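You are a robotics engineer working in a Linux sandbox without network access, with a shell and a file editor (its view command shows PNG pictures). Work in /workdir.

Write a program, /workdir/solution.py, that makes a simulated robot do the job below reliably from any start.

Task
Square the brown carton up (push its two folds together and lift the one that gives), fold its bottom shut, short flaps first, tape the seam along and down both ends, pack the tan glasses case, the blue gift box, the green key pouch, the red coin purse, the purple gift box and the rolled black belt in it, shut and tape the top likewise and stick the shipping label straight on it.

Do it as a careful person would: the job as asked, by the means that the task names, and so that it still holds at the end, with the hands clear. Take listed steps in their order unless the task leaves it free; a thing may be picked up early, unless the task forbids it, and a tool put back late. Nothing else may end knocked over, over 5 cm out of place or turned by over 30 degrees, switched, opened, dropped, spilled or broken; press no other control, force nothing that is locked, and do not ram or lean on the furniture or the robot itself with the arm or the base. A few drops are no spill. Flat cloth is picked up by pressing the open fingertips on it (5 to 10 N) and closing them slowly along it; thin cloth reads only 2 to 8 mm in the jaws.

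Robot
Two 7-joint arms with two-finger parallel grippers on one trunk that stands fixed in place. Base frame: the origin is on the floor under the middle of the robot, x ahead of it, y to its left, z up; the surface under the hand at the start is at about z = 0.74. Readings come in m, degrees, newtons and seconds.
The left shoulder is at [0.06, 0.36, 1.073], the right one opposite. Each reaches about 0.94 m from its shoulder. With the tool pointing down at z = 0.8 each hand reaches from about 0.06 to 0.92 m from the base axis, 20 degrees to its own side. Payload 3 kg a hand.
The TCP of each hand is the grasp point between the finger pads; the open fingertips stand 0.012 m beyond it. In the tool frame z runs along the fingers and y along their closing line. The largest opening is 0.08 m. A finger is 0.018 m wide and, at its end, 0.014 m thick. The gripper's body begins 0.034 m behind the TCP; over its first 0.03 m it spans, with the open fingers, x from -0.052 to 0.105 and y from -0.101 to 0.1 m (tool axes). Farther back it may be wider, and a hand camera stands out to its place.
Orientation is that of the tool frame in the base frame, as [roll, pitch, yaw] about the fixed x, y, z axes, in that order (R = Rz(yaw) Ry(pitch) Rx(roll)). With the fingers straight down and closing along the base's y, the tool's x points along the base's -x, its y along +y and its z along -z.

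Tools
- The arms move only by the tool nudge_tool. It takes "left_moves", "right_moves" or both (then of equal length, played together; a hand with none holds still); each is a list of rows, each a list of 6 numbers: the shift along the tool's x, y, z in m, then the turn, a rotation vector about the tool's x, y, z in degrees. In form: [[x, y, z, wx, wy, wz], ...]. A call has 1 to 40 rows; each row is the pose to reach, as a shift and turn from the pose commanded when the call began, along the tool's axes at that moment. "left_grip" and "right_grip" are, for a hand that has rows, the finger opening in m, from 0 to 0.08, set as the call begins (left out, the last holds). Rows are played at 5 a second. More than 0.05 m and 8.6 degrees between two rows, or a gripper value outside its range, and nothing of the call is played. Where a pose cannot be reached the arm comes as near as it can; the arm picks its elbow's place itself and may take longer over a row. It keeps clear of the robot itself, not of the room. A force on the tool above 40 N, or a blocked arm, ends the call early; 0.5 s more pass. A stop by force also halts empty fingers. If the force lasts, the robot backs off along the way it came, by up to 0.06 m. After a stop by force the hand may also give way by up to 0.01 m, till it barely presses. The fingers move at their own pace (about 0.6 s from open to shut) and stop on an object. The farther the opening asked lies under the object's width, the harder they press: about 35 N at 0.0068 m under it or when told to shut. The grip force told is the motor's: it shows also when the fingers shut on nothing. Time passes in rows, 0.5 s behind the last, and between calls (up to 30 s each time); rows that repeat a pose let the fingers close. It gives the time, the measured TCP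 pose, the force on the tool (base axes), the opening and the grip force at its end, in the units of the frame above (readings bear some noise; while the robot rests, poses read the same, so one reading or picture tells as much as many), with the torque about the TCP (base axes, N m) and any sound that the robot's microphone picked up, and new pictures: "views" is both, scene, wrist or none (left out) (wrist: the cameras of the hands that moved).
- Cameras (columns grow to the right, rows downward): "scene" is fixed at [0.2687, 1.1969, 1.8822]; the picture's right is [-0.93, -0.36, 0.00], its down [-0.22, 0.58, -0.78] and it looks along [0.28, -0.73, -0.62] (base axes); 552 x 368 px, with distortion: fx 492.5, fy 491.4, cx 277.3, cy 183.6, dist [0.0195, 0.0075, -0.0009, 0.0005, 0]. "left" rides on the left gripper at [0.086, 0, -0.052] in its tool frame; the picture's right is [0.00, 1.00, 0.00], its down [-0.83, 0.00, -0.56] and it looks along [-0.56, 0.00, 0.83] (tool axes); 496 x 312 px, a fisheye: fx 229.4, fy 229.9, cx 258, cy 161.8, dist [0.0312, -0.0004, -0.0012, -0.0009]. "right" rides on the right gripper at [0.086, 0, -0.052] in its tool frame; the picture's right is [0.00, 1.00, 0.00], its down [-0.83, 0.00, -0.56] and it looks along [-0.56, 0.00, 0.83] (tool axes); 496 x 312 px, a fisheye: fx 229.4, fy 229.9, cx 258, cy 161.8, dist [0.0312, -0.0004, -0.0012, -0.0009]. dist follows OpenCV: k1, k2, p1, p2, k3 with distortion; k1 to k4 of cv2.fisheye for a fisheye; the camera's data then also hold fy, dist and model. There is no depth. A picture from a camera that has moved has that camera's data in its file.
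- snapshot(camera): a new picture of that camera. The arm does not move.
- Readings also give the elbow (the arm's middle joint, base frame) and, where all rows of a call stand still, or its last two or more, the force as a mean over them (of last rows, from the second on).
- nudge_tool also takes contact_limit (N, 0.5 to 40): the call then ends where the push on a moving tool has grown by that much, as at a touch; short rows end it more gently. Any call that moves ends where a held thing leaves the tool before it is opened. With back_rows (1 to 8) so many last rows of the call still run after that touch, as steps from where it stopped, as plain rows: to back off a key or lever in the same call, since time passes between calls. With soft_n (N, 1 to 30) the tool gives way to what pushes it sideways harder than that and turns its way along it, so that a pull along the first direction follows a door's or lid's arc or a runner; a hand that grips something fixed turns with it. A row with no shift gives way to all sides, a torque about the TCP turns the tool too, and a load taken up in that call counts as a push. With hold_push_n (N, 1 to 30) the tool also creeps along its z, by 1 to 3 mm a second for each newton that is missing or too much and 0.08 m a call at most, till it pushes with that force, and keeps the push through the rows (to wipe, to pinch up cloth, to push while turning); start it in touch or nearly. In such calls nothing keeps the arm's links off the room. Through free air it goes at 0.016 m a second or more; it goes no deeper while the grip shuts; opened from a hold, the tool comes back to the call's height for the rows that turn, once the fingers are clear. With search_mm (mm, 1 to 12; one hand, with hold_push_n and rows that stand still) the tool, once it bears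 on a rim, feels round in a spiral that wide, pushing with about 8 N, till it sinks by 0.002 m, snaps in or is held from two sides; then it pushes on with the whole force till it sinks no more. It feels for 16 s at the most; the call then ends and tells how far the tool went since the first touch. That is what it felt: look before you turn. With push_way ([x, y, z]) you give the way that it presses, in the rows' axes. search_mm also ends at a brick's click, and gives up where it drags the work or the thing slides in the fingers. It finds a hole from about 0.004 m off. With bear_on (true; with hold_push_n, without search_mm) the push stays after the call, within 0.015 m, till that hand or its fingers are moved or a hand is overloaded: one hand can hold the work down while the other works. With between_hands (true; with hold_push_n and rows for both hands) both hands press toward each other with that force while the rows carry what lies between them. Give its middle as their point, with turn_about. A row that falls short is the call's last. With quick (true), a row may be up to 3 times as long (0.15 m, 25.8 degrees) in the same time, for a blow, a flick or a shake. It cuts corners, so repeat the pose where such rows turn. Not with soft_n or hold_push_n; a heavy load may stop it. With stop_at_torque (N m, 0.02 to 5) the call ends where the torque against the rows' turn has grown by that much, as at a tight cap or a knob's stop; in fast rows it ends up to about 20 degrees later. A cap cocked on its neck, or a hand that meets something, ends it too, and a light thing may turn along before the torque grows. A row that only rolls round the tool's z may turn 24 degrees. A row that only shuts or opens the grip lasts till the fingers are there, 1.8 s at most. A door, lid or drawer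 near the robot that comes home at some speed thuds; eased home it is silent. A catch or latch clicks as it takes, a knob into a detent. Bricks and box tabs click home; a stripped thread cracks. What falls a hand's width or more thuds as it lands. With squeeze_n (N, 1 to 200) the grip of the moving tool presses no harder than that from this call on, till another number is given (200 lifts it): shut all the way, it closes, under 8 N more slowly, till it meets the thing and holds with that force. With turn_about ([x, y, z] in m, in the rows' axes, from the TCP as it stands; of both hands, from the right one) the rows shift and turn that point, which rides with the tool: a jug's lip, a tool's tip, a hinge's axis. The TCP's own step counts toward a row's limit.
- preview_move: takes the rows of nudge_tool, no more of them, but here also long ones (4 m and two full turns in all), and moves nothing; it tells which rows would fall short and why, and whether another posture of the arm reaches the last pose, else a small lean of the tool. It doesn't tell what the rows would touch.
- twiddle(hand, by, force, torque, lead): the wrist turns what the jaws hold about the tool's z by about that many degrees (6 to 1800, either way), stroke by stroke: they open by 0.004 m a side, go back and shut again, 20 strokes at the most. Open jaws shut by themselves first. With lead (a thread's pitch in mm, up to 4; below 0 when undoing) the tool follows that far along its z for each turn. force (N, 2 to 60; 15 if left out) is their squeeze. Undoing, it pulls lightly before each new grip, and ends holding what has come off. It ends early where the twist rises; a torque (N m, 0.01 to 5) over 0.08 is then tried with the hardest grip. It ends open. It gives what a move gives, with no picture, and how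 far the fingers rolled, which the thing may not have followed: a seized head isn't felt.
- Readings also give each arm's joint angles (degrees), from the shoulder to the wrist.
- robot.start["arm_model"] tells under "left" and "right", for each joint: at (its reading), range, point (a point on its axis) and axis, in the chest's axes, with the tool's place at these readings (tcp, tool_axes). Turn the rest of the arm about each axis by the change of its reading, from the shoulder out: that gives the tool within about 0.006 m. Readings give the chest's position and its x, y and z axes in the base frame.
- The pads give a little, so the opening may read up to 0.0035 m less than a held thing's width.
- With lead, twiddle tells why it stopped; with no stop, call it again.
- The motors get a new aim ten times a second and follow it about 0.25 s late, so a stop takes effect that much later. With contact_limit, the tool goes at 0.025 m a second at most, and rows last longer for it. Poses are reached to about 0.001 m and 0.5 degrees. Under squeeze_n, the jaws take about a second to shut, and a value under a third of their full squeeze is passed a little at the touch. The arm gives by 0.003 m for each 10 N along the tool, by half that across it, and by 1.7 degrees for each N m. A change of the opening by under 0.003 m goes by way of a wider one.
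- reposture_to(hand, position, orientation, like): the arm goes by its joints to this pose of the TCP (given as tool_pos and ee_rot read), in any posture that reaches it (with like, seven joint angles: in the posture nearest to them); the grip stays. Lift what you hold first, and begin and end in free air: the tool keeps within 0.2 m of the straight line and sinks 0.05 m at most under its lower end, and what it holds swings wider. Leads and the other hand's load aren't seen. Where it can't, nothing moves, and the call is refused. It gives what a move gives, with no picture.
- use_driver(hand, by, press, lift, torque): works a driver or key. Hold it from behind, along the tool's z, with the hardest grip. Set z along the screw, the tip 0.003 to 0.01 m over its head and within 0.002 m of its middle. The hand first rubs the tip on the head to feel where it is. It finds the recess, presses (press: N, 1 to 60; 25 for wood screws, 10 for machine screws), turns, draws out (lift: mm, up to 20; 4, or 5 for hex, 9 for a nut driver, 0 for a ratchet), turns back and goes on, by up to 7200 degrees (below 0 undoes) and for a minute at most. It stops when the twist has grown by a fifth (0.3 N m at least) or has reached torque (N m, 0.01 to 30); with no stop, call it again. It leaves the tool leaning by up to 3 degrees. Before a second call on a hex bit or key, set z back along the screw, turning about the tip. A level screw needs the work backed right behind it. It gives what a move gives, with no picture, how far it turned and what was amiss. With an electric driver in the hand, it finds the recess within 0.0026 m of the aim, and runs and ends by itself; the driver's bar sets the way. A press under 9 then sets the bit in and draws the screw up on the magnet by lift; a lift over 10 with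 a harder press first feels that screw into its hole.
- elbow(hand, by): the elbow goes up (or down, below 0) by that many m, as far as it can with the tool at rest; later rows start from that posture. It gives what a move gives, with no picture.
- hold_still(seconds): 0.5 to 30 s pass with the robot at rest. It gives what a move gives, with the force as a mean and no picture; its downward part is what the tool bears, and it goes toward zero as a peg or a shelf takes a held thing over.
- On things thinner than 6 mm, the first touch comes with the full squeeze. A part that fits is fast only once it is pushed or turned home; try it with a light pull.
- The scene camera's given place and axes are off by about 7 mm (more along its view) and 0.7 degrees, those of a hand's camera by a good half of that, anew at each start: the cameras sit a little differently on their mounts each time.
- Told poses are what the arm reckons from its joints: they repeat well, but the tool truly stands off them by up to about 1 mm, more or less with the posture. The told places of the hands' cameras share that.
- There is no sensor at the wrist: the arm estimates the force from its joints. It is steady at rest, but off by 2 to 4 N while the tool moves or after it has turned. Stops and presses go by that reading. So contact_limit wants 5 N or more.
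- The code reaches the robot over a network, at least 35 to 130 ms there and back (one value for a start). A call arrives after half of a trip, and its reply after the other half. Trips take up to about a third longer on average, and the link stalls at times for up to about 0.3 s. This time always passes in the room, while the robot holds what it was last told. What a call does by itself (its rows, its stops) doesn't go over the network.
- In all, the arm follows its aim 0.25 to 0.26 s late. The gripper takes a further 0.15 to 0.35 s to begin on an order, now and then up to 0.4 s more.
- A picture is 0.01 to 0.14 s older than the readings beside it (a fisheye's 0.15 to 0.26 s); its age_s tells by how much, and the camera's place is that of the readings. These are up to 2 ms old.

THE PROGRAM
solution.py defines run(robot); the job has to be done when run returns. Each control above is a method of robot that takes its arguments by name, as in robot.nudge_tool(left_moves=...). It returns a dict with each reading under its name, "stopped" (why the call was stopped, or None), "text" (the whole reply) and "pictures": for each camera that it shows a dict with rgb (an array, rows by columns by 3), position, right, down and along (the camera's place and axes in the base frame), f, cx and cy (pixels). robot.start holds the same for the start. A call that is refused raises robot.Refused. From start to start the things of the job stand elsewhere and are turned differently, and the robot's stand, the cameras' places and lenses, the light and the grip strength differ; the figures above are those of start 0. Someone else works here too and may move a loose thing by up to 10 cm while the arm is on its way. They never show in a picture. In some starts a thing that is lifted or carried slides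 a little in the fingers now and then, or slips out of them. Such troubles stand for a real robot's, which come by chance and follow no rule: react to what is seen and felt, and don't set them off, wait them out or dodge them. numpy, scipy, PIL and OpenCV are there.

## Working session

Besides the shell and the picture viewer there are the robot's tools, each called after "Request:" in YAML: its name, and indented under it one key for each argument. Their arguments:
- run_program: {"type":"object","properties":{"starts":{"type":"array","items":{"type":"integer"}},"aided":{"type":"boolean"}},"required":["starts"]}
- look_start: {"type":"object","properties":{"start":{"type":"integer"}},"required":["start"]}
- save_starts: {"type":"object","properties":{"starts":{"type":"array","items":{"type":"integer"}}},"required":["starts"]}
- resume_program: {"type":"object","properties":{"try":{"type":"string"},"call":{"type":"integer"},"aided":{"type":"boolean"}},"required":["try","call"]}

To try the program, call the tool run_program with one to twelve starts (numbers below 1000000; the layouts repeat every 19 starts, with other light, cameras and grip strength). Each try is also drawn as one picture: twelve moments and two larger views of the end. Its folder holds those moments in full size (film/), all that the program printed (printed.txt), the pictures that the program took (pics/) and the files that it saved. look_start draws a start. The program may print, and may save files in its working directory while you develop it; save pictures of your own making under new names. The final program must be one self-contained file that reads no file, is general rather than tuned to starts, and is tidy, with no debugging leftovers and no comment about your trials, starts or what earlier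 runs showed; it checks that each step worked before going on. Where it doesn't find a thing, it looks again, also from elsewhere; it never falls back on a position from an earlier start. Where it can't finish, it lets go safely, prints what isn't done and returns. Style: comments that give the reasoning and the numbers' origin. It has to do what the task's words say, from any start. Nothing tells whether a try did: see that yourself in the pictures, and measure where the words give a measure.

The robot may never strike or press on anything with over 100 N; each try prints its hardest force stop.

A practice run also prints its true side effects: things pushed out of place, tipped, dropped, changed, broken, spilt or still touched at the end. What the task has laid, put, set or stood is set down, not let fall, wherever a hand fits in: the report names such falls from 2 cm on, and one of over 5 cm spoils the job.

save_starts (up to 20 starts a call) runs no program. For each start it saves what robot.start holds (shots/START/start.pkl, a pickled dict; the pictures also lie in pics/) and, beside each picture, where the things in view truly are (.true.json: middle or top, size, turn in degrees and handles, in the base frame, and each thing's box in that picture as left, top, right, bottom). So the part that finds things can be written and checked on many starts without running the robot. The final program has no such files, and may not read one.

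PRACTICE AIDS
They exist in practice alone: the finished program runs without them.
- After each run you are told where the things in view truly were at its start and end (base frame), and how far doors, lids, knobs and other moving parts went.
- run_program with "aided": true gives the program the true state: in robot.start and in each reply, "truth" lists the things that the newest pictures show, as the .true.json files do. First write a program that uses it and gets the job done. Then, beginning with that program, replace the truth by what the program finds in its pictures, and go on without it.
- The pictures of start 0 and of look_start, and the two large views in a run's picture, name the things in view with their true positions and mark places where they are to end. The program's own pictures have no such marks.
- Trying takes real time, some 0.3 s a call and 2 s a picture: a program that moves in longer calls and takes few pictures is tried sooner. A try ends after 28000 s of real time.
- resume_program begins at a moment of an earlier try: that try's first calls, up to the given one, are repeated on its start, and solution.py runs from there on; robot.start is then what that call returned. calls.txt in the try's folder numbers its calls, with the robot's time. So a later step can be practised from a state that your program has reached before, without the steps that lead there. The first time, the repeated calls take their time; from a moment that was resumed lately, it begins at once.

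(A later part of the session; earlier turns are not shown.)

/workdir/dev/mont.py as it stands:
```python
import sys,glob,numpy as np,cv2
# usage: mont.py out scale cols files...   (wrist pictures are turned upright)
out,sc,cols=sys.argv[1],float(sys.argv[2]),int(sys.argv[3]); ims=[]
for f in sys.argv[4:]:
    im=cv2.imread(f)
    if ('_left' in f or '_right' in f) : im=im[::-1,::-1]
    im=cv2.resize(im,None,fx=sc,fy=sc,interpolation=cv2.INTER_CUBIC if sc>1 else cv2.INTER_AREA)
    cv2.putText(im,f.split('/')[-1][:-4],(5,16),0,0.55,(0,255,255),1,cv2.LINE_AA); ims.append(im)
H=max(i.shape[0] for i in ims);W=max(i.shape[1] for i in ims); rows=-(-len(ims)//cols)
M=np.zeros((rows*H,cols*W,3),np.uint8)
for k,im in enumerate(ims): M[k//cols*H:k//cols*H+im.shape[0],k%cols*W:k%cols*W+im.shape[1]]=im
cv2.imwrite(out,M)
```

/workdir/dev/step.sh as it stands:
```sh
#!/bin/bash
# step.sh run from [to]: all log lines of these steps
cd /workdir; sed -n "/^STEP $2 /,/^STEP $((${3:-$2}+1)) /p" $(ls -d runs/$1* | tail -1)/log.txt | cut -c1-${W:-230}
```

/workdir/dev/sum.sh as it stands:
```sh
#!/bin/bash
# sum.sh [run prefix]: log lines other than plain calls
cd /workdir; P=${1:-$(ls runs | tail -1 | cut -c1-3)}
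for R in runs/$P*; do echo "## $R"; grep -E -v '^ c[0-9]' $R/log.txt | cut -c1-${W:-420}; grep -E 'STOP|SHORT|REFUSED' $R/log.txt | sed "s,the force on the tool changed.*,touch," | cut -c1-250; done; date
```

```bash
cd /workdir && cat /tmp/o1; W=200 dev/sum.sh
```

```text
115 20s  car 93 92(0 0 0) tap 81 98(-1 -1 0) shi 89 102(1 0 0) gre 92 100(-1 -1 -1) red 82 100(0 1 0) tan 86 100(0 1 0) pur 73 95(0 -2 -1) blu 84 91(0 -1 0) rol 83 92(0 -1 0)
118 20s  car 95 96(0 0 0) tap 71 96(1 0 1) shi 94 99(-1 1 0) gre 87 100(0 1 0) red 86 94(-1 1 -1) tan 81 100(-1 1 0) pur 83 89(0 1 0) blu 85 92(1 1 1) rol 66 87(0 1 0)
## runs/055_start129
STEP 11 spread the short top flaps @151
LOC carton (641 1 -91.7) err(-1 3 0) off 5 f0.83
STEP 12 pack the tan glasses case @158
LOC tan (638 479 -74.8) err(-0 1 0) off 31 f0.13 s0.91 f0.98
LOC tan (638 479 -74.7) err(0 1 0) off 1 f1.00
LOC carton (641 1 -91.7) off 1 f0.77
STEP 13 pack the purple gift box @179
SHIFT purple gift box right carry 700 -517 740
LOC purple (919 -476 80.5) err(-0 -1 -1) off 123 f0.20 s0.90 f0.97
SHIFT purple gift box right carry 700 -476 740
LOC purple (919 -476 80.5) err(-0 -1 -1) off 0 f0.97
LOC purple (700 -477 89.6) err(-0 -1 -0) off 1 f0.98
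LOC purple (699 -477 89.6) err(-1 -1 -0) off 1 f0.99
LOC carton (641 3 -91.5) err(-1 3 1) off 2 f0.81
STEP 14 pack the green key pouch @213
LOC green (601 -440 76.2) err(-2 -2 1) off 7 f0.95
LOC carton (641 3 -91.5) err(-1 3 1) off 0 f0.78
STEP 15 pack the red coin purse @230
SHIFT red coin purse left slide 721 481 740
LOC red (737 470 40.6) err(1 1 1) off 7 f1.00
LOC red (721 481 37.4) err(1 1 0) off 0 f1.00
LOC red (720 480 36.8) err(0 0 -0) off 2 f1.00
TROUBLE the load slipped out of the fingers
Trying to pack the red coin purse: the load slipped out of the fingers.
STEP 15 pack the red coin purse @258
SHIFT red coin purse left slide 715 466 740
LOC red (736 463 34.0) err(2 1 1) off 4 f1.00
LOC red (715 465 33.0) err(1 1 1) off 0 f1.00
LOC red (714 464 32.3) err(0 0 0) off 2 f1.00
LOC carton (642 2 -91.8) err(-1 3 0) off 2 f0.77
STEP 16 pack the blue gift box @281
LOC blue (818 -486 -2.8) err(-1 -1 0) off 1 f0.96
LOC carton (642 -4 -91.9) err(-1 2 1) off 5 f0.72 s0.58 f0.10 f0.07 f0.07 f0.05 f0.10
STEP 17 pack the rolled black belt @296
LOC rolled (609 357 -3.5) err(-1 1 0) off 3 f0.99
LOC carton (642 -3 -92.0) err(-1 3 1) off 0 f0.76
STEP 18 fold the short top flaps @311
LOC carton (642 -3 -92.3) err(-1 3 1) off 1 f0.85
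STEP 19 turn the top's seam to the robot @321
LOC carton (643 -3 -93.0) err(-0 4 -0) off 1 f0.84
STEP 20 fold the long top flaps @331
LOC carton (649 -2 -12.3) off 4 f0.59 s0.83 f0.60 f0.61 f0.58 f0.11 f0.27 f0.17
TROUBLE the long flaps jam
END @337
 c248 t593 |L 712 338 943 F-1,-3,0 w9 thud STOP stopped in row 9 (left hand): the held thing left the tool; the commanded pose is now the measured one
 c337 t865 |L 669 81 902 F0,5,4 w80 |R 633 -82 902 F0,-7,0 w80  STOP stopped in row 9 (right hand): touch
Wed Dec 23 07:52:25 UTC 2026
```

```bash
cd /workdir
W=120 dev/step.sh 055 18 20; grep -A22 'STEP 15 .*@258' runs/055*/log.txt | tail -8 | cut -c1-100;  grep -B8 'STEP 16' runs/055*/log.txt | cut -c1-100; grep -B11 'STEP 15 .*@230' runs/055*/log.txt | cut -c1-100; python3 dev/mont.py v/a.png 1.3 2 $(ls runs/055*/pics/*.png | tail -6 | sed -n '1,2p;5,6p')
```

```text
STEP 18 fold the short top flaps @311
 c312 t718 |L 612 187 1068 F2,1,3 w80 |R 612 -193 1067 F-1,1,1 w80 
LOC carton (642 -3 -92.3) err(-1 3 1) off 1 f0.85
 c315 t723 |L 679 238 977 F1,-2,3 w80 |R 660 -246 976 F1,0,0 w80 
 c316 t728 |L 675 117 856 F3,2,4 w79 |R 664 -124 856 F0,-1,3 w80 
 c317 t731 |L 674 115 814 F0,-1,5 w80 |R 664 -124 814 F0,2,4 w80 
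 c318 t762 hold_still |L 674 116 813 F-1,-2,2 w80 |R 664 -125 814 F-1,2,3 w80 
 c319 t792 hold_still |L 674 117 813 F-2,-2,2 w80 |R 664 -125 814 F-1,1,3 w80 
 c320 t823 hold_still |L 674 117 813 F-2,-2,2 w80 |R 664 -125 813 F-2,2,3 w80 
 c321 t826 |L 675 139 895 F-1,1,-2 w80 |R 663 -147 895 F-2,0,1 w80 
STEP 19 turn the top's seam to the robot @321
 c322 t830 |L 612 187 1068 F-1,3,3 w80 |R 612 -193 1068 F-2,1,0 w80 
 c323 snap ltf=82 rtf=82
LOC carton (643 -3 -93.0) err(-0 4 -0) off 1 f0.84
 c325 t836 |L 560 380 1081 F0,-2,0 w80 
 c326 t839 |R 483 4 955 F-3,0,2 w50 
 c327 t840 |R 517 3 904 F-3,1,2 w50 
 c328 t843 |R 517 3 903 F-3,0,2 w3 
 c329 t848 |R 628 -85 915 F-3,2,2 w3 
 c330 t850 |R 628 -85 915 F-2,2,2 w50 
 c331 t850 |R 627 -84 985 F-2,1,1 w50 
STEP 20 fold the long top flaps @331
 c332 t856 |L 615 190 1069 F-4,4,2 w80 |R 616 -188 1069 F-2,1,1 w80 
 c333 snap ftf=-13
LOC carton (649 -2 -12.3) off 4 f0.59 s0.83 f0.60 f0.61 f0.58 f0.11 f0.27 f0.17
 c335 t860 |L 684 160 975 F0,3,3 w80 |R 613 -165 975 F-3,-1,0 w80 
 c336 t862 |L 671 100 904 F0,7,1 w80 |R 627 -104 905 F-5,-3,3 w80 
 c337 t865 |L 669 81 902 F0,5,4 w80 |R 633 -82 902 F0,-7,0 w80  STOP stopped in row 9 (right hand): the force on the too
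TROUBLE the long flaps jam
END @337
 c272 t636 |L 721 469 759 F2,1,-1 w68 
 c273 t637 |L 721 469 759 F2,1,0 w50 
 c274 t638 |L 736 478 837 F2,1,-1 w50 
 c275 t643 |L 649 3 1007 F2,2,-1 w50 
LOC carton (642 2 -91.8) err(-1 3 0) off 2 f0.77
 c277 t646 |L 651 23 790 F2,3,0 w50 
 c278 t648 |L 651 9 766 F0,2,5 w50 
 c279 t649 |L 651 9 766 F0,0,1 w57 
 c274 t638 |L 736 478 837 F2,1,-1 w50 
 c275 t643 |L 649 3 1007 F2,2,-1 w50 
LOC carton (642 2 -91.8) err(-1 3 0) off 2 f0.77
 c277 t646 |L 651 23 790 F2,3,0 w50 
 c278 t648 |L 651 9 766 F0,2,5 w50 
 c279 t649 |L 651 9 766 F0,0,1 w57 
 c280 t650 |L 650 9 800 F-1,1,1 w57 
 c281 t652 |L 649 2 1048 F0,0,-1 w57 
STEP 16 pack the blue gift box @281
 c220 t547 |R 650 3 1008 F0,-1,0 w39 
LOC carton (641 3 -91.5) err(-1 3 1) off 0 f0.78
 c222 t550 |R 648 -19 786 F1,1,0 w39 
 c223 t552 |R 648 -19 768 F-1,-2,5 w39 
 c224 t553 |R 648 -19 767 F1,-1,4 w47 
 c225 t554 |R 647 -20 797 F0,-1,0 w47 
 c226 t555 |R 649 29 798 F1,-1,0 w0 
 c227 t557 |R 649 29 772 F1,0,0 w0 
 c228 t558 |R 649 16 768 F0,-1,0 w0 
 c229 t560 |R 649 17 768 F0,-1,0 w67 
 c230 t562 |R 649 2 1048 F0,-1,0 w67 
STEP 15 pack the red coin purse @230
```

View /workdir/v/a.png

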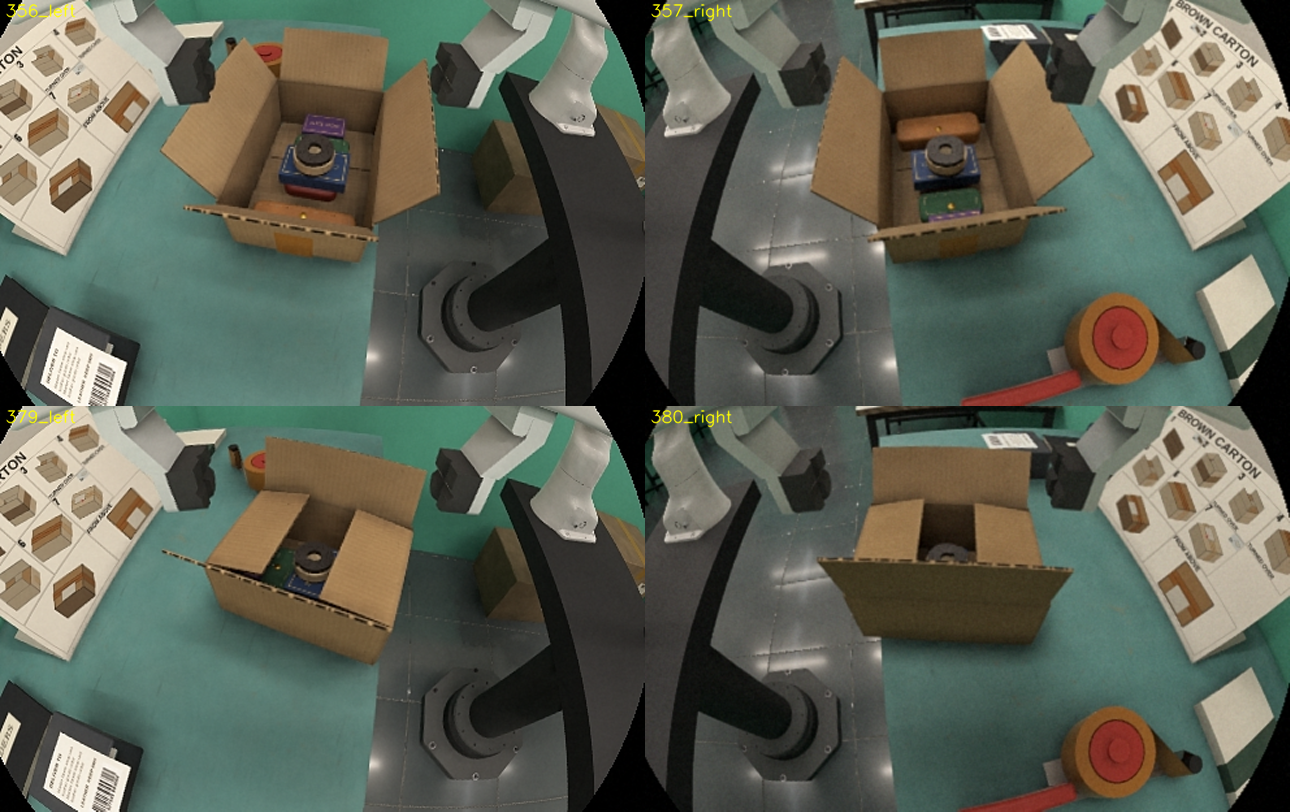

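```bash
cd /workdir && wc -l src/*.py && cat src/h_job.py
```

```text
  104 src/a_geometry.py
  127 src/b_things.py
  228 src/c_vision.py
  200 src/d_arms.py
  125 src/e_motions.py
  286 src/f_plan.py
  158 src/g_bench.py
  552 src/h_job.py
   18 src/mk.py
  102 src/z_debug.py
 1900 total
# ---------------------------------------------------------------------------- the job

UP = shift(z=0.07)


def both(frame, tool, values):
    """For each hand the path of tool(hand, value) in a frame."""
    return {hand: [frame @ tool(hand, value) for value in values] for hand in HANDS}


class Load(NamedTuple):
    """What a hand carries: where it was gripped, the opening that frees it, its corners in the tool frame."""
    name: str
    hand: str
    taken_at: np.ndarray
    opening: float
    corners: np.ndarray


class Job(Bench):
    """The steps. Each begins with a look, so that it can be tried again after a trouble."""

    def __init__(self, robot):
        super().__init__(robot)
        self.station = None
        self.middle, self.short, self.long = ON_FLAPS, 0, 0
        self.load = None

    def expect(self, place, short, long):
        """The carton now stands about here, with its upper flaps at these angles."""
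        self.places[CARTON], self.short, self.long = place, short, long
        self.carton_shape, self.carton_solid = standing(self.middle, short, long)

    def short_creases(self):
        return self.places[CARTON] @ level(0, 0, 90, self.middle + SHORT_CREASE)

    def long_creases(self):
        return self.places[CARTON] @ shift(z=self.middle + LONG_CREASE)

    def press(self, hand, poses, way, force):
        """Go on through the poses until the push back along way has grown by force; gives the last one's index."""
        self.arms.move({hand: self.arms.aim[hand]})
        free = self.arms.force(hand)
        for index, tool in enumerate(poses):
            self.arms.move({hand: tool}, rest=2)
            if (self.arms.force(hand) - free) @ way > force:
                return index
        raise Trouble("the hand felt nothing where it was to press")

    # ---- making room

    def look_around(self):
        self.map_table(self.survey([CARTON, GUN, LABEL, *ATTITUDES]))
        self.station = plan_station(self.places)

    def reserved(self):
        """The room for the open carton and for turning it."""
        return [(standing(ON_BOTTOM, SPREAD, SPREAD)[1], across(self.station)), (TURNING_ROOM, self.station)]

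    def approach(self, name, hold):
        """Come above an item and look at it; False if it is not where the plan was made for."""
        self.park(OTHER[hold.hand])
        self.travel({hold.hand: self.places[name] @ hold.tool @ APPROACH}, grip=0.08)
        off = self.locate(name, self.look(hold.hand))
        if off is None:
            self.survey([name])
        return off is not None and off < 0.012 and hold.works(self.places[name], self.obstacles(name))

    def pick(self, name, hold):
        """From above the item: grip it and lift it a little."""
        hand, item, tool = hold.hand, ITEMS[name], self.places[name] @ hold.tool
        self.arms.move({hand: tool @ shift(z=-0.04)}, grip=hold.opening)
        if self.arms.move({hand: tool}, contact_limit=10):
            raise Trouble(f"the hand met something on its way to the {name}")
        width = self.arms.grip(hand, 0, squeeze=25)
        if abs(width - hold.width) > 0.005:
            self.arms.grip(hand, hold.opening)
            raise Trouble(f"the fingers shut to {width:.3f} m on the {name}")
        box = prism(rectangle(-item.length / 2, item.length / 2, -item.width / 2, item.width / 2), 0, item.height)
        self.load = Load(name, hand, tool, hold.opening, apply(inverse(hold.tool), box))
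        self.arms.move({hand: [shift(z=0.01) @ tool, shift(z=0.01) @ tool @ APPROACH]})

    def put_down(self, hand, tool, opening):
        """Lower the load until it touches, for it may have slid in the fingers, and let go."""
        self.arms.move({hand: tool}, step=0.01, contact_limit=7)
        self.arms.grip(hand, opening)
        self.load, self.arms.trail = None, []

    def put_back(self):
        """Return the load to where it was taken from, gently enough for the heavy tape gun."""
        _, hand, tool, opening, corners = self.load
        self.travel({hand: shift(z=0.11) @ tool}, corners, 0.025, 6)
        self.arms.move({hand: shift(z=0.012) @ tool}, step=0.012)
        self.put_down(hand, tool, opening)
        self.arms.move({hand: UP @ tool})

    def shift_item(self, name, hold, goal):
        hand, end = hold.hand, goal @ hold.tool
        if not self.approach(name, hold):
            return
        if hold.width:
            self.pick(name, hold)
            self.travel({hand: end @ APPROACH}, self.load.corners)
            self.arms.move({hand: shift(z=0.02) @ end})
            self.put_down(hand, end, hold.opening)
        else:
            start = self.places[name] @ hold.tool
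            self.arms.move({hand: shift(z=0.006) @ start}, step=0.02, grip=hold.opening, rest=2)
            self.press(hand, [shift(z=-depth) @ start for depth in np.arange(0, 0.008, 0.001)], Z, 5)
            end[2, 3] = self.arms.aim[hand][2, 3]
            self.arms.move({hand: end}, step=0.01)
        self.places[name] = goal
        self.arms.move({hand: end @ APPROACH}, rest=2)
        self.arms.grip(hand, 0.08)
        if name in ATTITUDES and self.locate(name, self.look(hand)) is None:
            self.survey([name])

    def find_fallen(self, name):
        """Find an item that has slipped from the fingers, and lay it flat if it stands on a narrow face."""
        for _ in range(4):
            for attitude in ATTITUDES[name]:
                self.places.pop(attitude, None)
            for views in self.overview():
                found = {attitude: self.find(attitude, views) for attitude in ATTITUDES[name]}
                attitude = max(found, key=lambda key: found[key][0])
                support, place = found[attitude]
                if support > CLEAR:
                    break
            if support < FOUND:
                raise Trouble(f"the {name} is not seen on the table")
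            self.places[attitude] = place
            if attitude == name:
                return
            self.shift_item(attitude, *plan_toppling(attitude, place, self.obstacles(attitude)))
        raise Trouble(f"the {name} does not lie flat")

    def free_item(self, name, reserved, is_free):
        """Move the item, and neighbours that are in its way, until is_free(); False if that fails."""
        for _ in range(7):
            if is_free():
                return True
            plan = plan_next_shift(name, self.places, self.obstacles()[-1], reserved, self.bare)
            if plan is None:
                return False
            self.shift_item(*plan)
        return is_free()

    def clear(self, rooms):
        """Move all items out of these rooms."""
        for name in ITEMS:
            if name in self.places and not self.free_item(
                    name, self.reserved() + rooms, lambda: gap(SOLIDS[name], self.places[name], rooms) > 0.004):
                raise Trouble(f"the {name} is in the way and cannot be moved")

    def make_room(self):
        """Slide the flat carton to where the fingers fit beside both of its folds."""
        way = plan_drag(self.places)
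        self.clear([(SQUARING_ROOM, way[-1]), (TURNING_ROOM, self.station)] + [(FLAT_SOLID, place) for place in way])
        planned_from = self.places[CARTON]
        self.watch_carton()
        start = self.places[CARTON]
        if apart(start, planned_from)[0] > 0.01:
            raise Trouble("the carton has been moved")
        self.travel({hand: start @ pressing_flat(hand, -0.06) for hand in HANDS})
        # 2.5 mm into the card give about 6 N a hand; the pads hold on it better than it does on the table.
        self.arms.move(both(start, pressing_flat, (-0.008, 0.0025)), step=0.02)
        self.arms.move({hand: [place @ pressing_flat(hand, 0.0025) for place in way] for hand in HANDS})
        self.arms.move(both(way[-1], pressing_flat, [-0.06]))
        self.places[CARTON] = way[-1]
        self.watch_carton()
        if np.dot(apart(self.places[CARTON], way[-1]), (1, 0.002)) > 0.016:
            raise Trouble("the carton did not slide along")
        # What lies behind or beside the station can be reached more easily now than past the open carton.
        for name in ATTITUDES:
            if abs(self.places[name][1, 3] - self.station[1, 3]) < 0.3:
                self.free_item(name, self.reserved() + [(SQUARING_ROOM, self.places[CARTON])], lambda: packing_hold(
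                    name, self.places[name], self.obstacles(name)[:-1] + self.reserved()[:1]))

    # ---- erecting the carton

    def square_up(self):
        self.watch_carton()
        flat, arms = self.places[CARTON], self.arms

        def at_folds(*stages):      # a stage is the walls' angle and how far each hand aims into its fold
            return {"left": [flat @ pushing_left_fold(*stage) for stage in stages],
                    "right": [flat @ lifting_right_fold(*stage) for stage in stages]}

        self.travel({hand: UP @ path[0] for hand, path in at_folds((2, -0.009)).items()}, grip=0.08)
        arms.grip("left", 0.04)
        arms.move(at_folds((2, -0.009)), step=0.02)
        free = self.squeeze()
        # The arms give 1 mm for each newton. Once it is lifted a little, the right fold gives at 10 to 20 N.
        arms.move(at_folds((2, 0.004), (8, 0.004), (8, 0.015)), step=0.005, rest=3)
        arms.move(at_folds((14, 0.01), (20, 0.007), (25, 0.006), (30, 0.005)), step=0.008, rest=2)
        if not 2 < self.squeeze() - free < 19:      # still flat, it would be 13 mm wider and take 25 N
            arms.move(at_folds((2, 0.004), (2, -0.009)), step=0.008)
            raise Trouble("the carton's fold did not give")
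        arms.move(at_folds(*[(angle, np.interp(angle, [30, 60], [0.005, 0.002])) for angle in sweep(33, 88, 2.5)]))
        arms.move({"right": flat @ bending_walls(90, 0.003)}, step=0.003)
        arms.move({"left": [shift(0, 0.02, 0.06) @ arms.aim["left"], shift(0, 0.18, 0.22) @ arms.aim["left"]]})
        # A crease keeps about two thirds of its bend, so the walls go on to just short of their
        # limit of 135 degrees in order to rest square.
        arms.move({"right": [flat @ bending_walls(angle, 0.003) for angle in sweep(90, 131, 3)]})
        arms.wait(55)
        arms.move({"right": [flat @ bending_walls(angle, 0.001) for angle in sweep(128, 88, 3)]})
        arms.move({"right": shift(z=0.05) @ arms.aim["right"]}, step=0.01)
        self.carton_shape, self.carton_solid = lying(88)

    def stand_up(self):
        """Clamp the tube by its short walls and stand it on its top flaps at the station."""
        self.watch_carton()
        start, end = self.places[CARTON] @ shift(z=FLANK), level(*self.station[:2, 3], 0, TABLE + ON_FLAPS)

        def clamp(hand, room):      # high on the walls and rolled, to keep the gripper above the gun
            return clamping(hand, END + room, 0.05, -55)

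        self.travel({hand: start @ clamp(hand, 0.03) for hand in HANDS}, grip=0.035)
        self.clamp(both(start, clamp, [-0.0035]))
        height = TABLE + np.hypot(FLAP_END, FLANK) + 0.008
        turning = [pose(np.r_[between(start, end, s)[:2, 3], height], between(start, end, s)[:3, :3] @ rot(Y, 90 * s))
                   for s in np.linspace(0, 1, 14)]
        end = end @ pose(rotation=rot(Y, 90))
        self.arms.move({hand: [frame @ clamp(hand, -0.0035) for frame in turning + [shift(z=0.008) @ end]]
                        for hand in HANDS}, step=0.02)
        self.arms.move(both(end, clamp, [-0.0035]), step=0.004)
        self.arms.move(both(end, clamp, [0.035]), step=0.01)
        self.expect(across(self.station), 0, 0)

    def squeeze(self):
        """The force with which the hands are pushed apart."""
        return (self.arms.force("left") - self.arms.force("right"))[1] / 2

    def clamp(self, paths):
        """Close both hands on the carton and make sure that it is between them."""
        free = self.squeeze()
        self.arms.move(paths, step=0.01, rest=2)
        if self.squeeze() - free < 2.5:
            raise Trouble("the carton is not between the hands")

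    def fold_short_flaps(self, angle, seconds):
        """Bend the short flaps so far and so long that they stay level, else the long ones jam on them.

        A flap that is held for t seconds keeps about 0.52 + 0.028 ln t of its bend.
        """
        self.watch_carton()
        creases, first = self.short_creases(), self.short - 15
        self.travel({hand: UP @ creases @ folding_short(hand, first) for hand in HANDS}, grip=0.08)
        self.arms.move(both(creases, folding_short, sweep(first, 90, 8)), step=0.02)
        self.arms.move(both(creases, folding_short, sweep(90, angle, 5)), contact_limit=20)
        self.arms.wait(seconds)
        self.arms.move(both(creases, folding_short, sweep(angle - 10, 40, 10)))
        self.expect(self.places[CARTON], None, self.long)

    def turn_carton(self, on_flap_at, angle, goal):
        """Take a flap, at this angle, between the right hand's fingers and slide the carton to the goal."""
        self.watch_carton()
        start = self.places[CARTON]
        self.park("left")
        self.travel({"right": start @ on_flap_at(angle) @ shift(z=-0.06)}, grip=0.05)
        self.arms.move({"right": start @ on_flap_at(angle)})
        if not 0.001 < self.arms.grip("right", 0, squeeze=15) < 0.007:
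            raise Trouble("the fingers missed the flap")
        self.arms.move({"right": [start @ on_flap_at(a) for a in sweep(angle, 0, 8)]
                        + [between(start, goal, s) @ on_flap_at(0) for s in np.linspace(0, 1, 16)]})
        self.arms.grip("right", 0.05)
        self.arms.move({"right": UP @ self.arms.aim["right"]})
        self.places[CARTON] = goal

    def turn_for_taping(self):
        def near_long_flap(angle):
            crease = pose((0, BOARD / 2 - FLANK, self.middle + LONG_CREASE), rot(X, -angle))
            return crease @ pose((0, 0, FLAP - 0.013), rot(Z, 180) @ DOWN)

        self.turn_carton(near_long_flap, self.long, self.station)
        self.expect(self.station, None, 0)

    def fold_long_flaps(self):
        """Fold both; they spring back to about 48 degrees, and the left hand then holds them shut."""
        self.watch_carton()
        creases = self.long_creases()
        self.travel({hand: UP @ creases @ folding_long(hand, -48) for hand in HANDS}, grip=0.08)
        self.arms.move(both(creases, folding_long, sweep(-48, 0, 12)), step=0.02)
        if self.arms.move(both(creases, folding_long, sweep(0, 88, 5)), contact_limit=22):
            raise Trouble("the long flaps jam")
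        self.arms.wait(10)
        self.arms.move(both(creases, folding_long, sweep(80, 20, 10)))
        self.expect(self.places[CARTON], None, 50)

    # ---- taping

    def fetch_gun(self):
        self.visit(GUN, {"right": pose((0, 0, 0.22), DOWN)}, grip=0.08)
        tool = self.places[GUN] @ pose((0, 0, GUN_GRIP_HEIGHT), DOWN)
        self.arms.move({"right": shift(z=0.04) @ tool}, grip=0.045)
        if self.arms.move({"right": tool}, contact_limit=10):
            raise Trouble("the hand met something on its way to the tape gun")
        # A push on the roller pries the jaws open, unless a finger is braced against the roll.
        self.arms.grip("right", GUN_HANDLE_WIDTH + 0.002)
        tool = tool @ shift(-0.012)
        self.arms.move({"right": tool}, step=0.003)
        if abs(self.arms.grip("right", 0) - GUN_HANDLE_WIDTH) > 0.004:
            self.arms.grip("right", 0.045)
            raise Trouble("the fingers missed the tape gun's handle")
        self.load = Load(GUN, "right", tool, 0.045, GUN_LOAD)

    def handle_distance(self):
        """How far the held gun's handle is from the hand camera, by how wide it looks."""
        across_it = np.linspace((0.082, -0.04, -0.014), (0.082, 0.04, -0.014), 400)     # 38 mm below the camera
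        width = 0.08 * self.look("right")[0].share(["red"], apply(self.arms.tool("right"), across_it))
        return 0.038 * GUN_HANDLE_WIDTH / max(width, 0.001)

    def tape_seam(self):
        self.watch_carton()
        top, arms = self.long_creases(), self.arms
        self.park("right")
        self.travel({"left": shift(z=0.11) @ top @ HOLD_ASTRIDE}, grip=0.08)
        arms.move({"left": top @ HOLD_ASTRIDE}, step=0.015)
        self.expect(self.places[CARTON], None, None)
        self.fetch_gun()
        ahead, reach = top[:3, 0], END + ROLLER_RADIUS
        # While the gun is level its weight nearly turns it between the pads, so it is carried gently,
        # and any turn is measured and allowed for. It comes in from the right, behind the left hand.
        lying_flat = self.handle_distance()
        arms.move({"right": shift(z=0.05) @ arms.aim["right"]}, step=0.007)
        self.travel({"right": shift(-0.02, -0.22) @ top @ taping(reach + 0.02, 0.03, 0)}, GUN_LOAD, 0.016, 5)
        droop = np.degrees((lying_flat - self.handle_distance()) / 0.082)
        print("droop", droop)
        if abs(droop) > 12:
            raise Trouble("the tape gun has turned in the fingers")

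        def gun_at(x, z, lean):
            return top @ taping(x, z, lean) @ pose(rotation=rot(Y, -droop))

        def roll(*places, step=0.004):
            arms.move({"right": [gun_at(*place) for place in places]}, step=step, turn=5)

        # Arm and carton give about 13 mm before the tape's end takes; a softer try leaves no mark.
        roll((reach + 0.016, 0.03, 1), (reach + 0.013, -0.058, 1), step=0.04)
        arms.sounds = ""
        for x in reach - np.arange(0.013, 0.026, 0.003):
            roll((x + 0.012, -0.058, 1), step=0.01)
            roll((x, -0.058, 1), (x, -0.033, 1))
            if arms.hears("rip"):
                break
        else:
            raise Trouble("no tape came off the roll on the far wall")
        roll((x - 0.002, -0.028, 1), (x - 0.003, -0.004, 1), step=0.004)
        # Round both edges the roller stays clear of the card, where it would catch; the tape wraps by itself.
        roll((reach, 0, 1), (END + 0.011, 0.008, 1), (END + 0.005, 0.016, 1),
             (END - 0.004, 0.02, 1), (END - 0.014, 0.021, 0), step=0.004)
        heights = np.arange(0.018, 0.002, -0.001)
        z = heights[self.press("right", [gun_at(END - 0.014, h, 0) for h in heights], Z, 5)]
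        roll((0.04, z, 0), step=0.008)
        self.change_hold(top)
        arms.sounds = ""
        # The arm cannot fold up enough to keep the gun upright, so it leans more and more.
        roll((-0.05, z, -20), (-0.08, z, -35), (-0.112, z - 0.002, -50), (-0.12, z - 0.002, -55), step=0.01)
        if not arms.hears("rip"):
            raise Trouble("no tape came off the roll along the seam")
        roll((-END - 0.004, z, -55), (-END - 0.012, 0.008, -60), (-reach - 0.006, -0.01, -70),
             (-reach - 0.006, -0.023, -78), step=0.006)
        depths = np.arange(-0.002, 0.02, 0.002) - reach
        x = depths[self.press("right", [gun_at(d, -0.023, -78) for d in depths], -ahead, 4.5)]
        roll((x, -0.055, -78))
        if not arms.hears("rip"):
            raise Trouble("no tape came off the roll on the near wall")
        # Standing the gun up brings its blade to the tape.
        for lean in (-50, -45, -40, -35, -30):
            roll((x + ROLLER_RADIUS - max(ROLLER_RADIUS, 0.011 * sin(lean) + 0.0235 * cos(lean)), -0.055, lean), step=0.02)
            if arms.hears("snap"):
                break
        roll((-reach - 0.05, -0.05, lean), step=0.012)
        arms.move({"right": shift(0, -0.2, 0.05) @ top @ taping(-reach - 0.06, -0.05, -20)})
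        self.put_back()
        arms.move({"left": UP @ arms.aim["left"]})

    def change_hold(self, top):
        """The left hand leaves the seam to the gun and holds the carton from the side."""
        self.arms.move({"left": [shift(z=0.04) @ top @ HOLD_ASTRIDE, top @ shift(0, 0.17, 0.06) @ HOLD_ASTRIDE,
                                 top @ shift(-0.03, 0.08, 0.05) @ HOLD_ASIDE, top @ shift(z=0.02) @ HOLD_ASIDE]})
        self.arms.move({"left": top @ HOLD_ASIDE}, step=0.01)

    # ---- turning it over and opening the top

    def turn_over(self):
        """Clamp the long walls and roll the carton end over end."""
        self.watch_carton()
        start = self.places[CARTON] @ shift(z=ON_FLAPS)
        goal = level(0.665, self.station[1, 3], -5)
        high, end = shift(z=0.07) @ start, goal @ shift(z=ON_BOTTOM + 0.001)

        def below(hand, room):      # fingers pointing a little up, so that the camera clears the flaps
            return clamping(hand, FLANK + room, -0.01, -180, -12)

        def above(hand, room):      # wrists raised, so that the arms clear the table
            return clamping(hand, FLANK + room, 0.01, 0, 30)

        self.park(*HANDS)
        self.travel({hand: start @ below(hand, 0.03) for hand in HANDS}, grip=0.07)
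        self.clamp(both(start, below, [-0.004]))
        self.arms.move({hand: [high @ clamping(hand, FLANK - 0.004, 0.01 * cos(roll), roll) for roll in sweep(-180, 0, 6)]
                        + [between(high, shift(z=0.08) @ end, s) @ clamping(hand, FLANK - 0.004, 0.01, 0, 30 * s)
                           for s in np.linspace(0.2, 1, 5)] + [shift(z=0.008) @ end @ above(hand, -0.004)]
                        for hand in HANDS}, step=0.02)
        self.arms.move(both(end, above, [-0.004]), step=0.004)
        self.arms.move(both(end, above, [0.022]), step=0.01)
        self.middle = ON_BOTTOM
        self.expect(goal, 0, 0)

    def spread(self, creases, tool, opening):
        self.travel({hand: UP @ creases @ tool(hand, -9) for hand in HANDS}, grip=opening)
        self.arms.move(both(creases, tool, sweep(-9, 70, 10)))
        self.arms.move(both(creases, tool, sweep(70, 10, 10)))
        self.arms.move({hand: UP @ self.arms.aim[hand] for hand in HANDS})

    def spread_long_flaps(self):
        """Upright flaps would be in the wrist's way when the hand reaches down to the floor."""
        self.park(*HANDS)
        self.watch_carton()
        self.spread(self.long_creases(), spreading_long, 0.08)
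        self.expect(self.places[CARTON], 0, SPREAD)

    def turn_for_packing(self):
        def near_short_flap(_):
            return pose((BOARD / 2 - END, 0, ON_BOTTOM + SHORT_CREASE + FLAP - 0.013), rot(Z, 90) @ DOWN)

        self.turn_carton(near_short_flap, 0, across(self.station))

    def spread_short_flaps(self):
        self.watch_carton()
        self.spread(self.short_creases(), spreading_short, 0.06)
        self.expect(self.places[CARTON], SPREAD, SPREAD)

    # ---- packing

    def floor(self):
        return self.places[CARTON] @ level(0, 0, 90, FLOOR)

    def pack(self, name, y, level_, push_to):
        """Set the item down at y, level_ above the floor, and push it on until its near side is at push_to."""
        item = ITEMS[name]

        def hold_now():
            return packing_hold(name, self.places[name], self.obstacles(name))

        for _ in range(4):
            if not self.free_item(name, self.obstacles()[-1:], hold_now):
                raise Trouble(f"the fingers cannot get at the {name}")
            hold = hold_now()
            if self.approach(name, hold):
                break
        else:
            raise Trouble(f"the {name} is not seen clearly")
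        hand, way = hold.hand, np.sign(push_to)
        self.pick(name, hold)
        self.travel({hand: self.floor() @ inside(0, 0.26)}, self.load.corners)
        if self.locate(CARTON, self.look(hand)) is None:
            raise Trouble("the carton is not seen under the hand")
        # The gripper is nearly as long as the carton; tilting it takes the fingers farther toward an end.
        # The stack's first item comes down on the roomy side too, so that no finger lands on a neighbour.
        floor, side = self.floor(), way or int(level_ < 0)

        def over(y, tilt, room):
            return floor @ inside(y, level_ + room + item.grip_height * cos(tilt) + item.width / 2 * abs(sin(tilt)), tilt)

        self.arms.move({hand: [floor @ inside(0, 0.23), floor @ inside(0, 0.14),
                               floor @ inside(0.022 * side, 0.11, 12 * side), over(0.022 * side, 12 * side, 0.02)]}, step=0.03)
        self.put_down(hand, [over(0.022 * side, 12 * side, 0.006), over(y, 12 * way, 0.006), over(y, 12 * way, 0)],
                      item.width + 0.007)
        del self.places[name]
        self.arms.move({hand: floor @ inside(y, max(level_, 0) + item.height + 0.028, 12 * way)})
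        if way:
            self.push_along(hand, floor, item.height, way, abs(push_to))
        self.arms.move({hand: [shift(z=0.04) @ self.arms.aim[hand], floor @ inside(0, 0.15), floor @ inside(0, 0.30)]})

    def push_along(self, hand, floor, height, way, distance):
        """Shut fingers go down beside the item; as they open, the back of one pushes it toward the end."""
        behind = -way * 0.026
        self.arms.move({hand: [floor @ inside(0, height + 0.028), floor @ inside(behind, height + 0.028, -15 * way)]}, grip=0)
        self.arms.move({hand: floor @ inside(behind, height + 0.002, -15 * way)}, contact_limit=8)
        upright = floor @ inside(-way * FINGER_THICKNESS, height - 0.002)
        self.arms.move({hand: upright}, step=0.005, turn=3)
        opening = min(0.08, 2 * distance)
        end = floor @ inside(way * (distance - FINGER_THICKNESS - opening / 2), height - 0.002)
        self.arms.move({hand: [upright] * 3 + [end]}, step=0.005, grip=opening)

    # ---- the whole

    def steps(self):
        return [("look over the table", self.look_around),
                ("make room round the carton", self.make_room),
                ("square the carton up", self.square_up),
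                ("stand it bottom up", self.stand_up),
                ("fold the short bottom flaps", partial(self.fold_short_flaps, 156, 20)),
                ("turn the bottom's seam to the robot", self.turn_for_taping),
                ("fold the long bottom flaps", self.fold_long_flaps),
                ("tape the bottom", self.tape_seam),
                ("turn the carton over", self.turn_over),
                ("spread the long top flaps", self.spread_long_flaps),
                ("turn the carton for packing", self.turn_for_packing),
                ("spread the short top flaps", self.spread_short_flaps),
                *[(f"pack the {entry[0]}", partial(self.pack, *entry)) for entry in PACKING],
                ("fold the short top flaps", partial(self.fold_short_flaps, 137, 90)),
                ("turn the top's seam to the robot", self.turn_for_taping),
                ("fold the long top flaps", self.fold_long_flaps),
                ("tape the top", self.tape_seam)]

    def recover(self, trouble):
        """Get the hands out of the work and empty, and find what has slipped from them."""
        fallen = None
        if isinstance(trouble, Slipped) and self.load:
            fallen, self.load = self.load.name, None
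        elif self.load and self.load.name == GUN:
            self.arms.move({"right": shift(z=0.02) @ self.arms.aim["right"] @ shift(0.06, 0.015)}, step=0.01)
        elif not self.load:
            self.arms.retrace()
        if self.load:
            self.put_back()
        self.park(*HANDS)
        if fallen in ITEMS:
            self.find_fallen(fallen)
        elif fallen:
            del self.places[fallen]
            self.survey([fallen])

    def do(self):
        steps, tries = self.steps(), 0
        while steps and tries < 4:
            text, step = steps[0]
            try:
                step()
                steps, tries = steps[1:], 0
            except (Trouble, self.arms.robot.Refused) as trouble:
                print(f"Trying to {text}: {trouble}.")
                tries += 1
                try:
                    self.recover(trouble)
                except (Trouble, self.arms.robot.Refused) as second:
                    print(f"Backing off: {second}.")
                    break
        self.park(*HANDS)
        print("Not done: " + "; ".join(text for text, _ in steps) if steps else "Done.")


GUN_LOAD = [apply(inverse(pose((0, 0, GUN_GRIP_HEIGHT), DOWN)), SOLIDS[GUN].rim * [1, 1, k]) for k in (0, 2)]
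PACKING = [(CASE, 0.022, -BOARD, 0.069), (PURPLE, -0.022, -BOARD, -0.068), (GREEN, -0.022, -BOARD, -0.034),
           (PURSE, 0.006, -BOARD, 0), (BLUE, 0.002, 0.020, 0), (BELT, 0.0, 0.042, 0)]


def run(robot):
    Job(robot).do()
```

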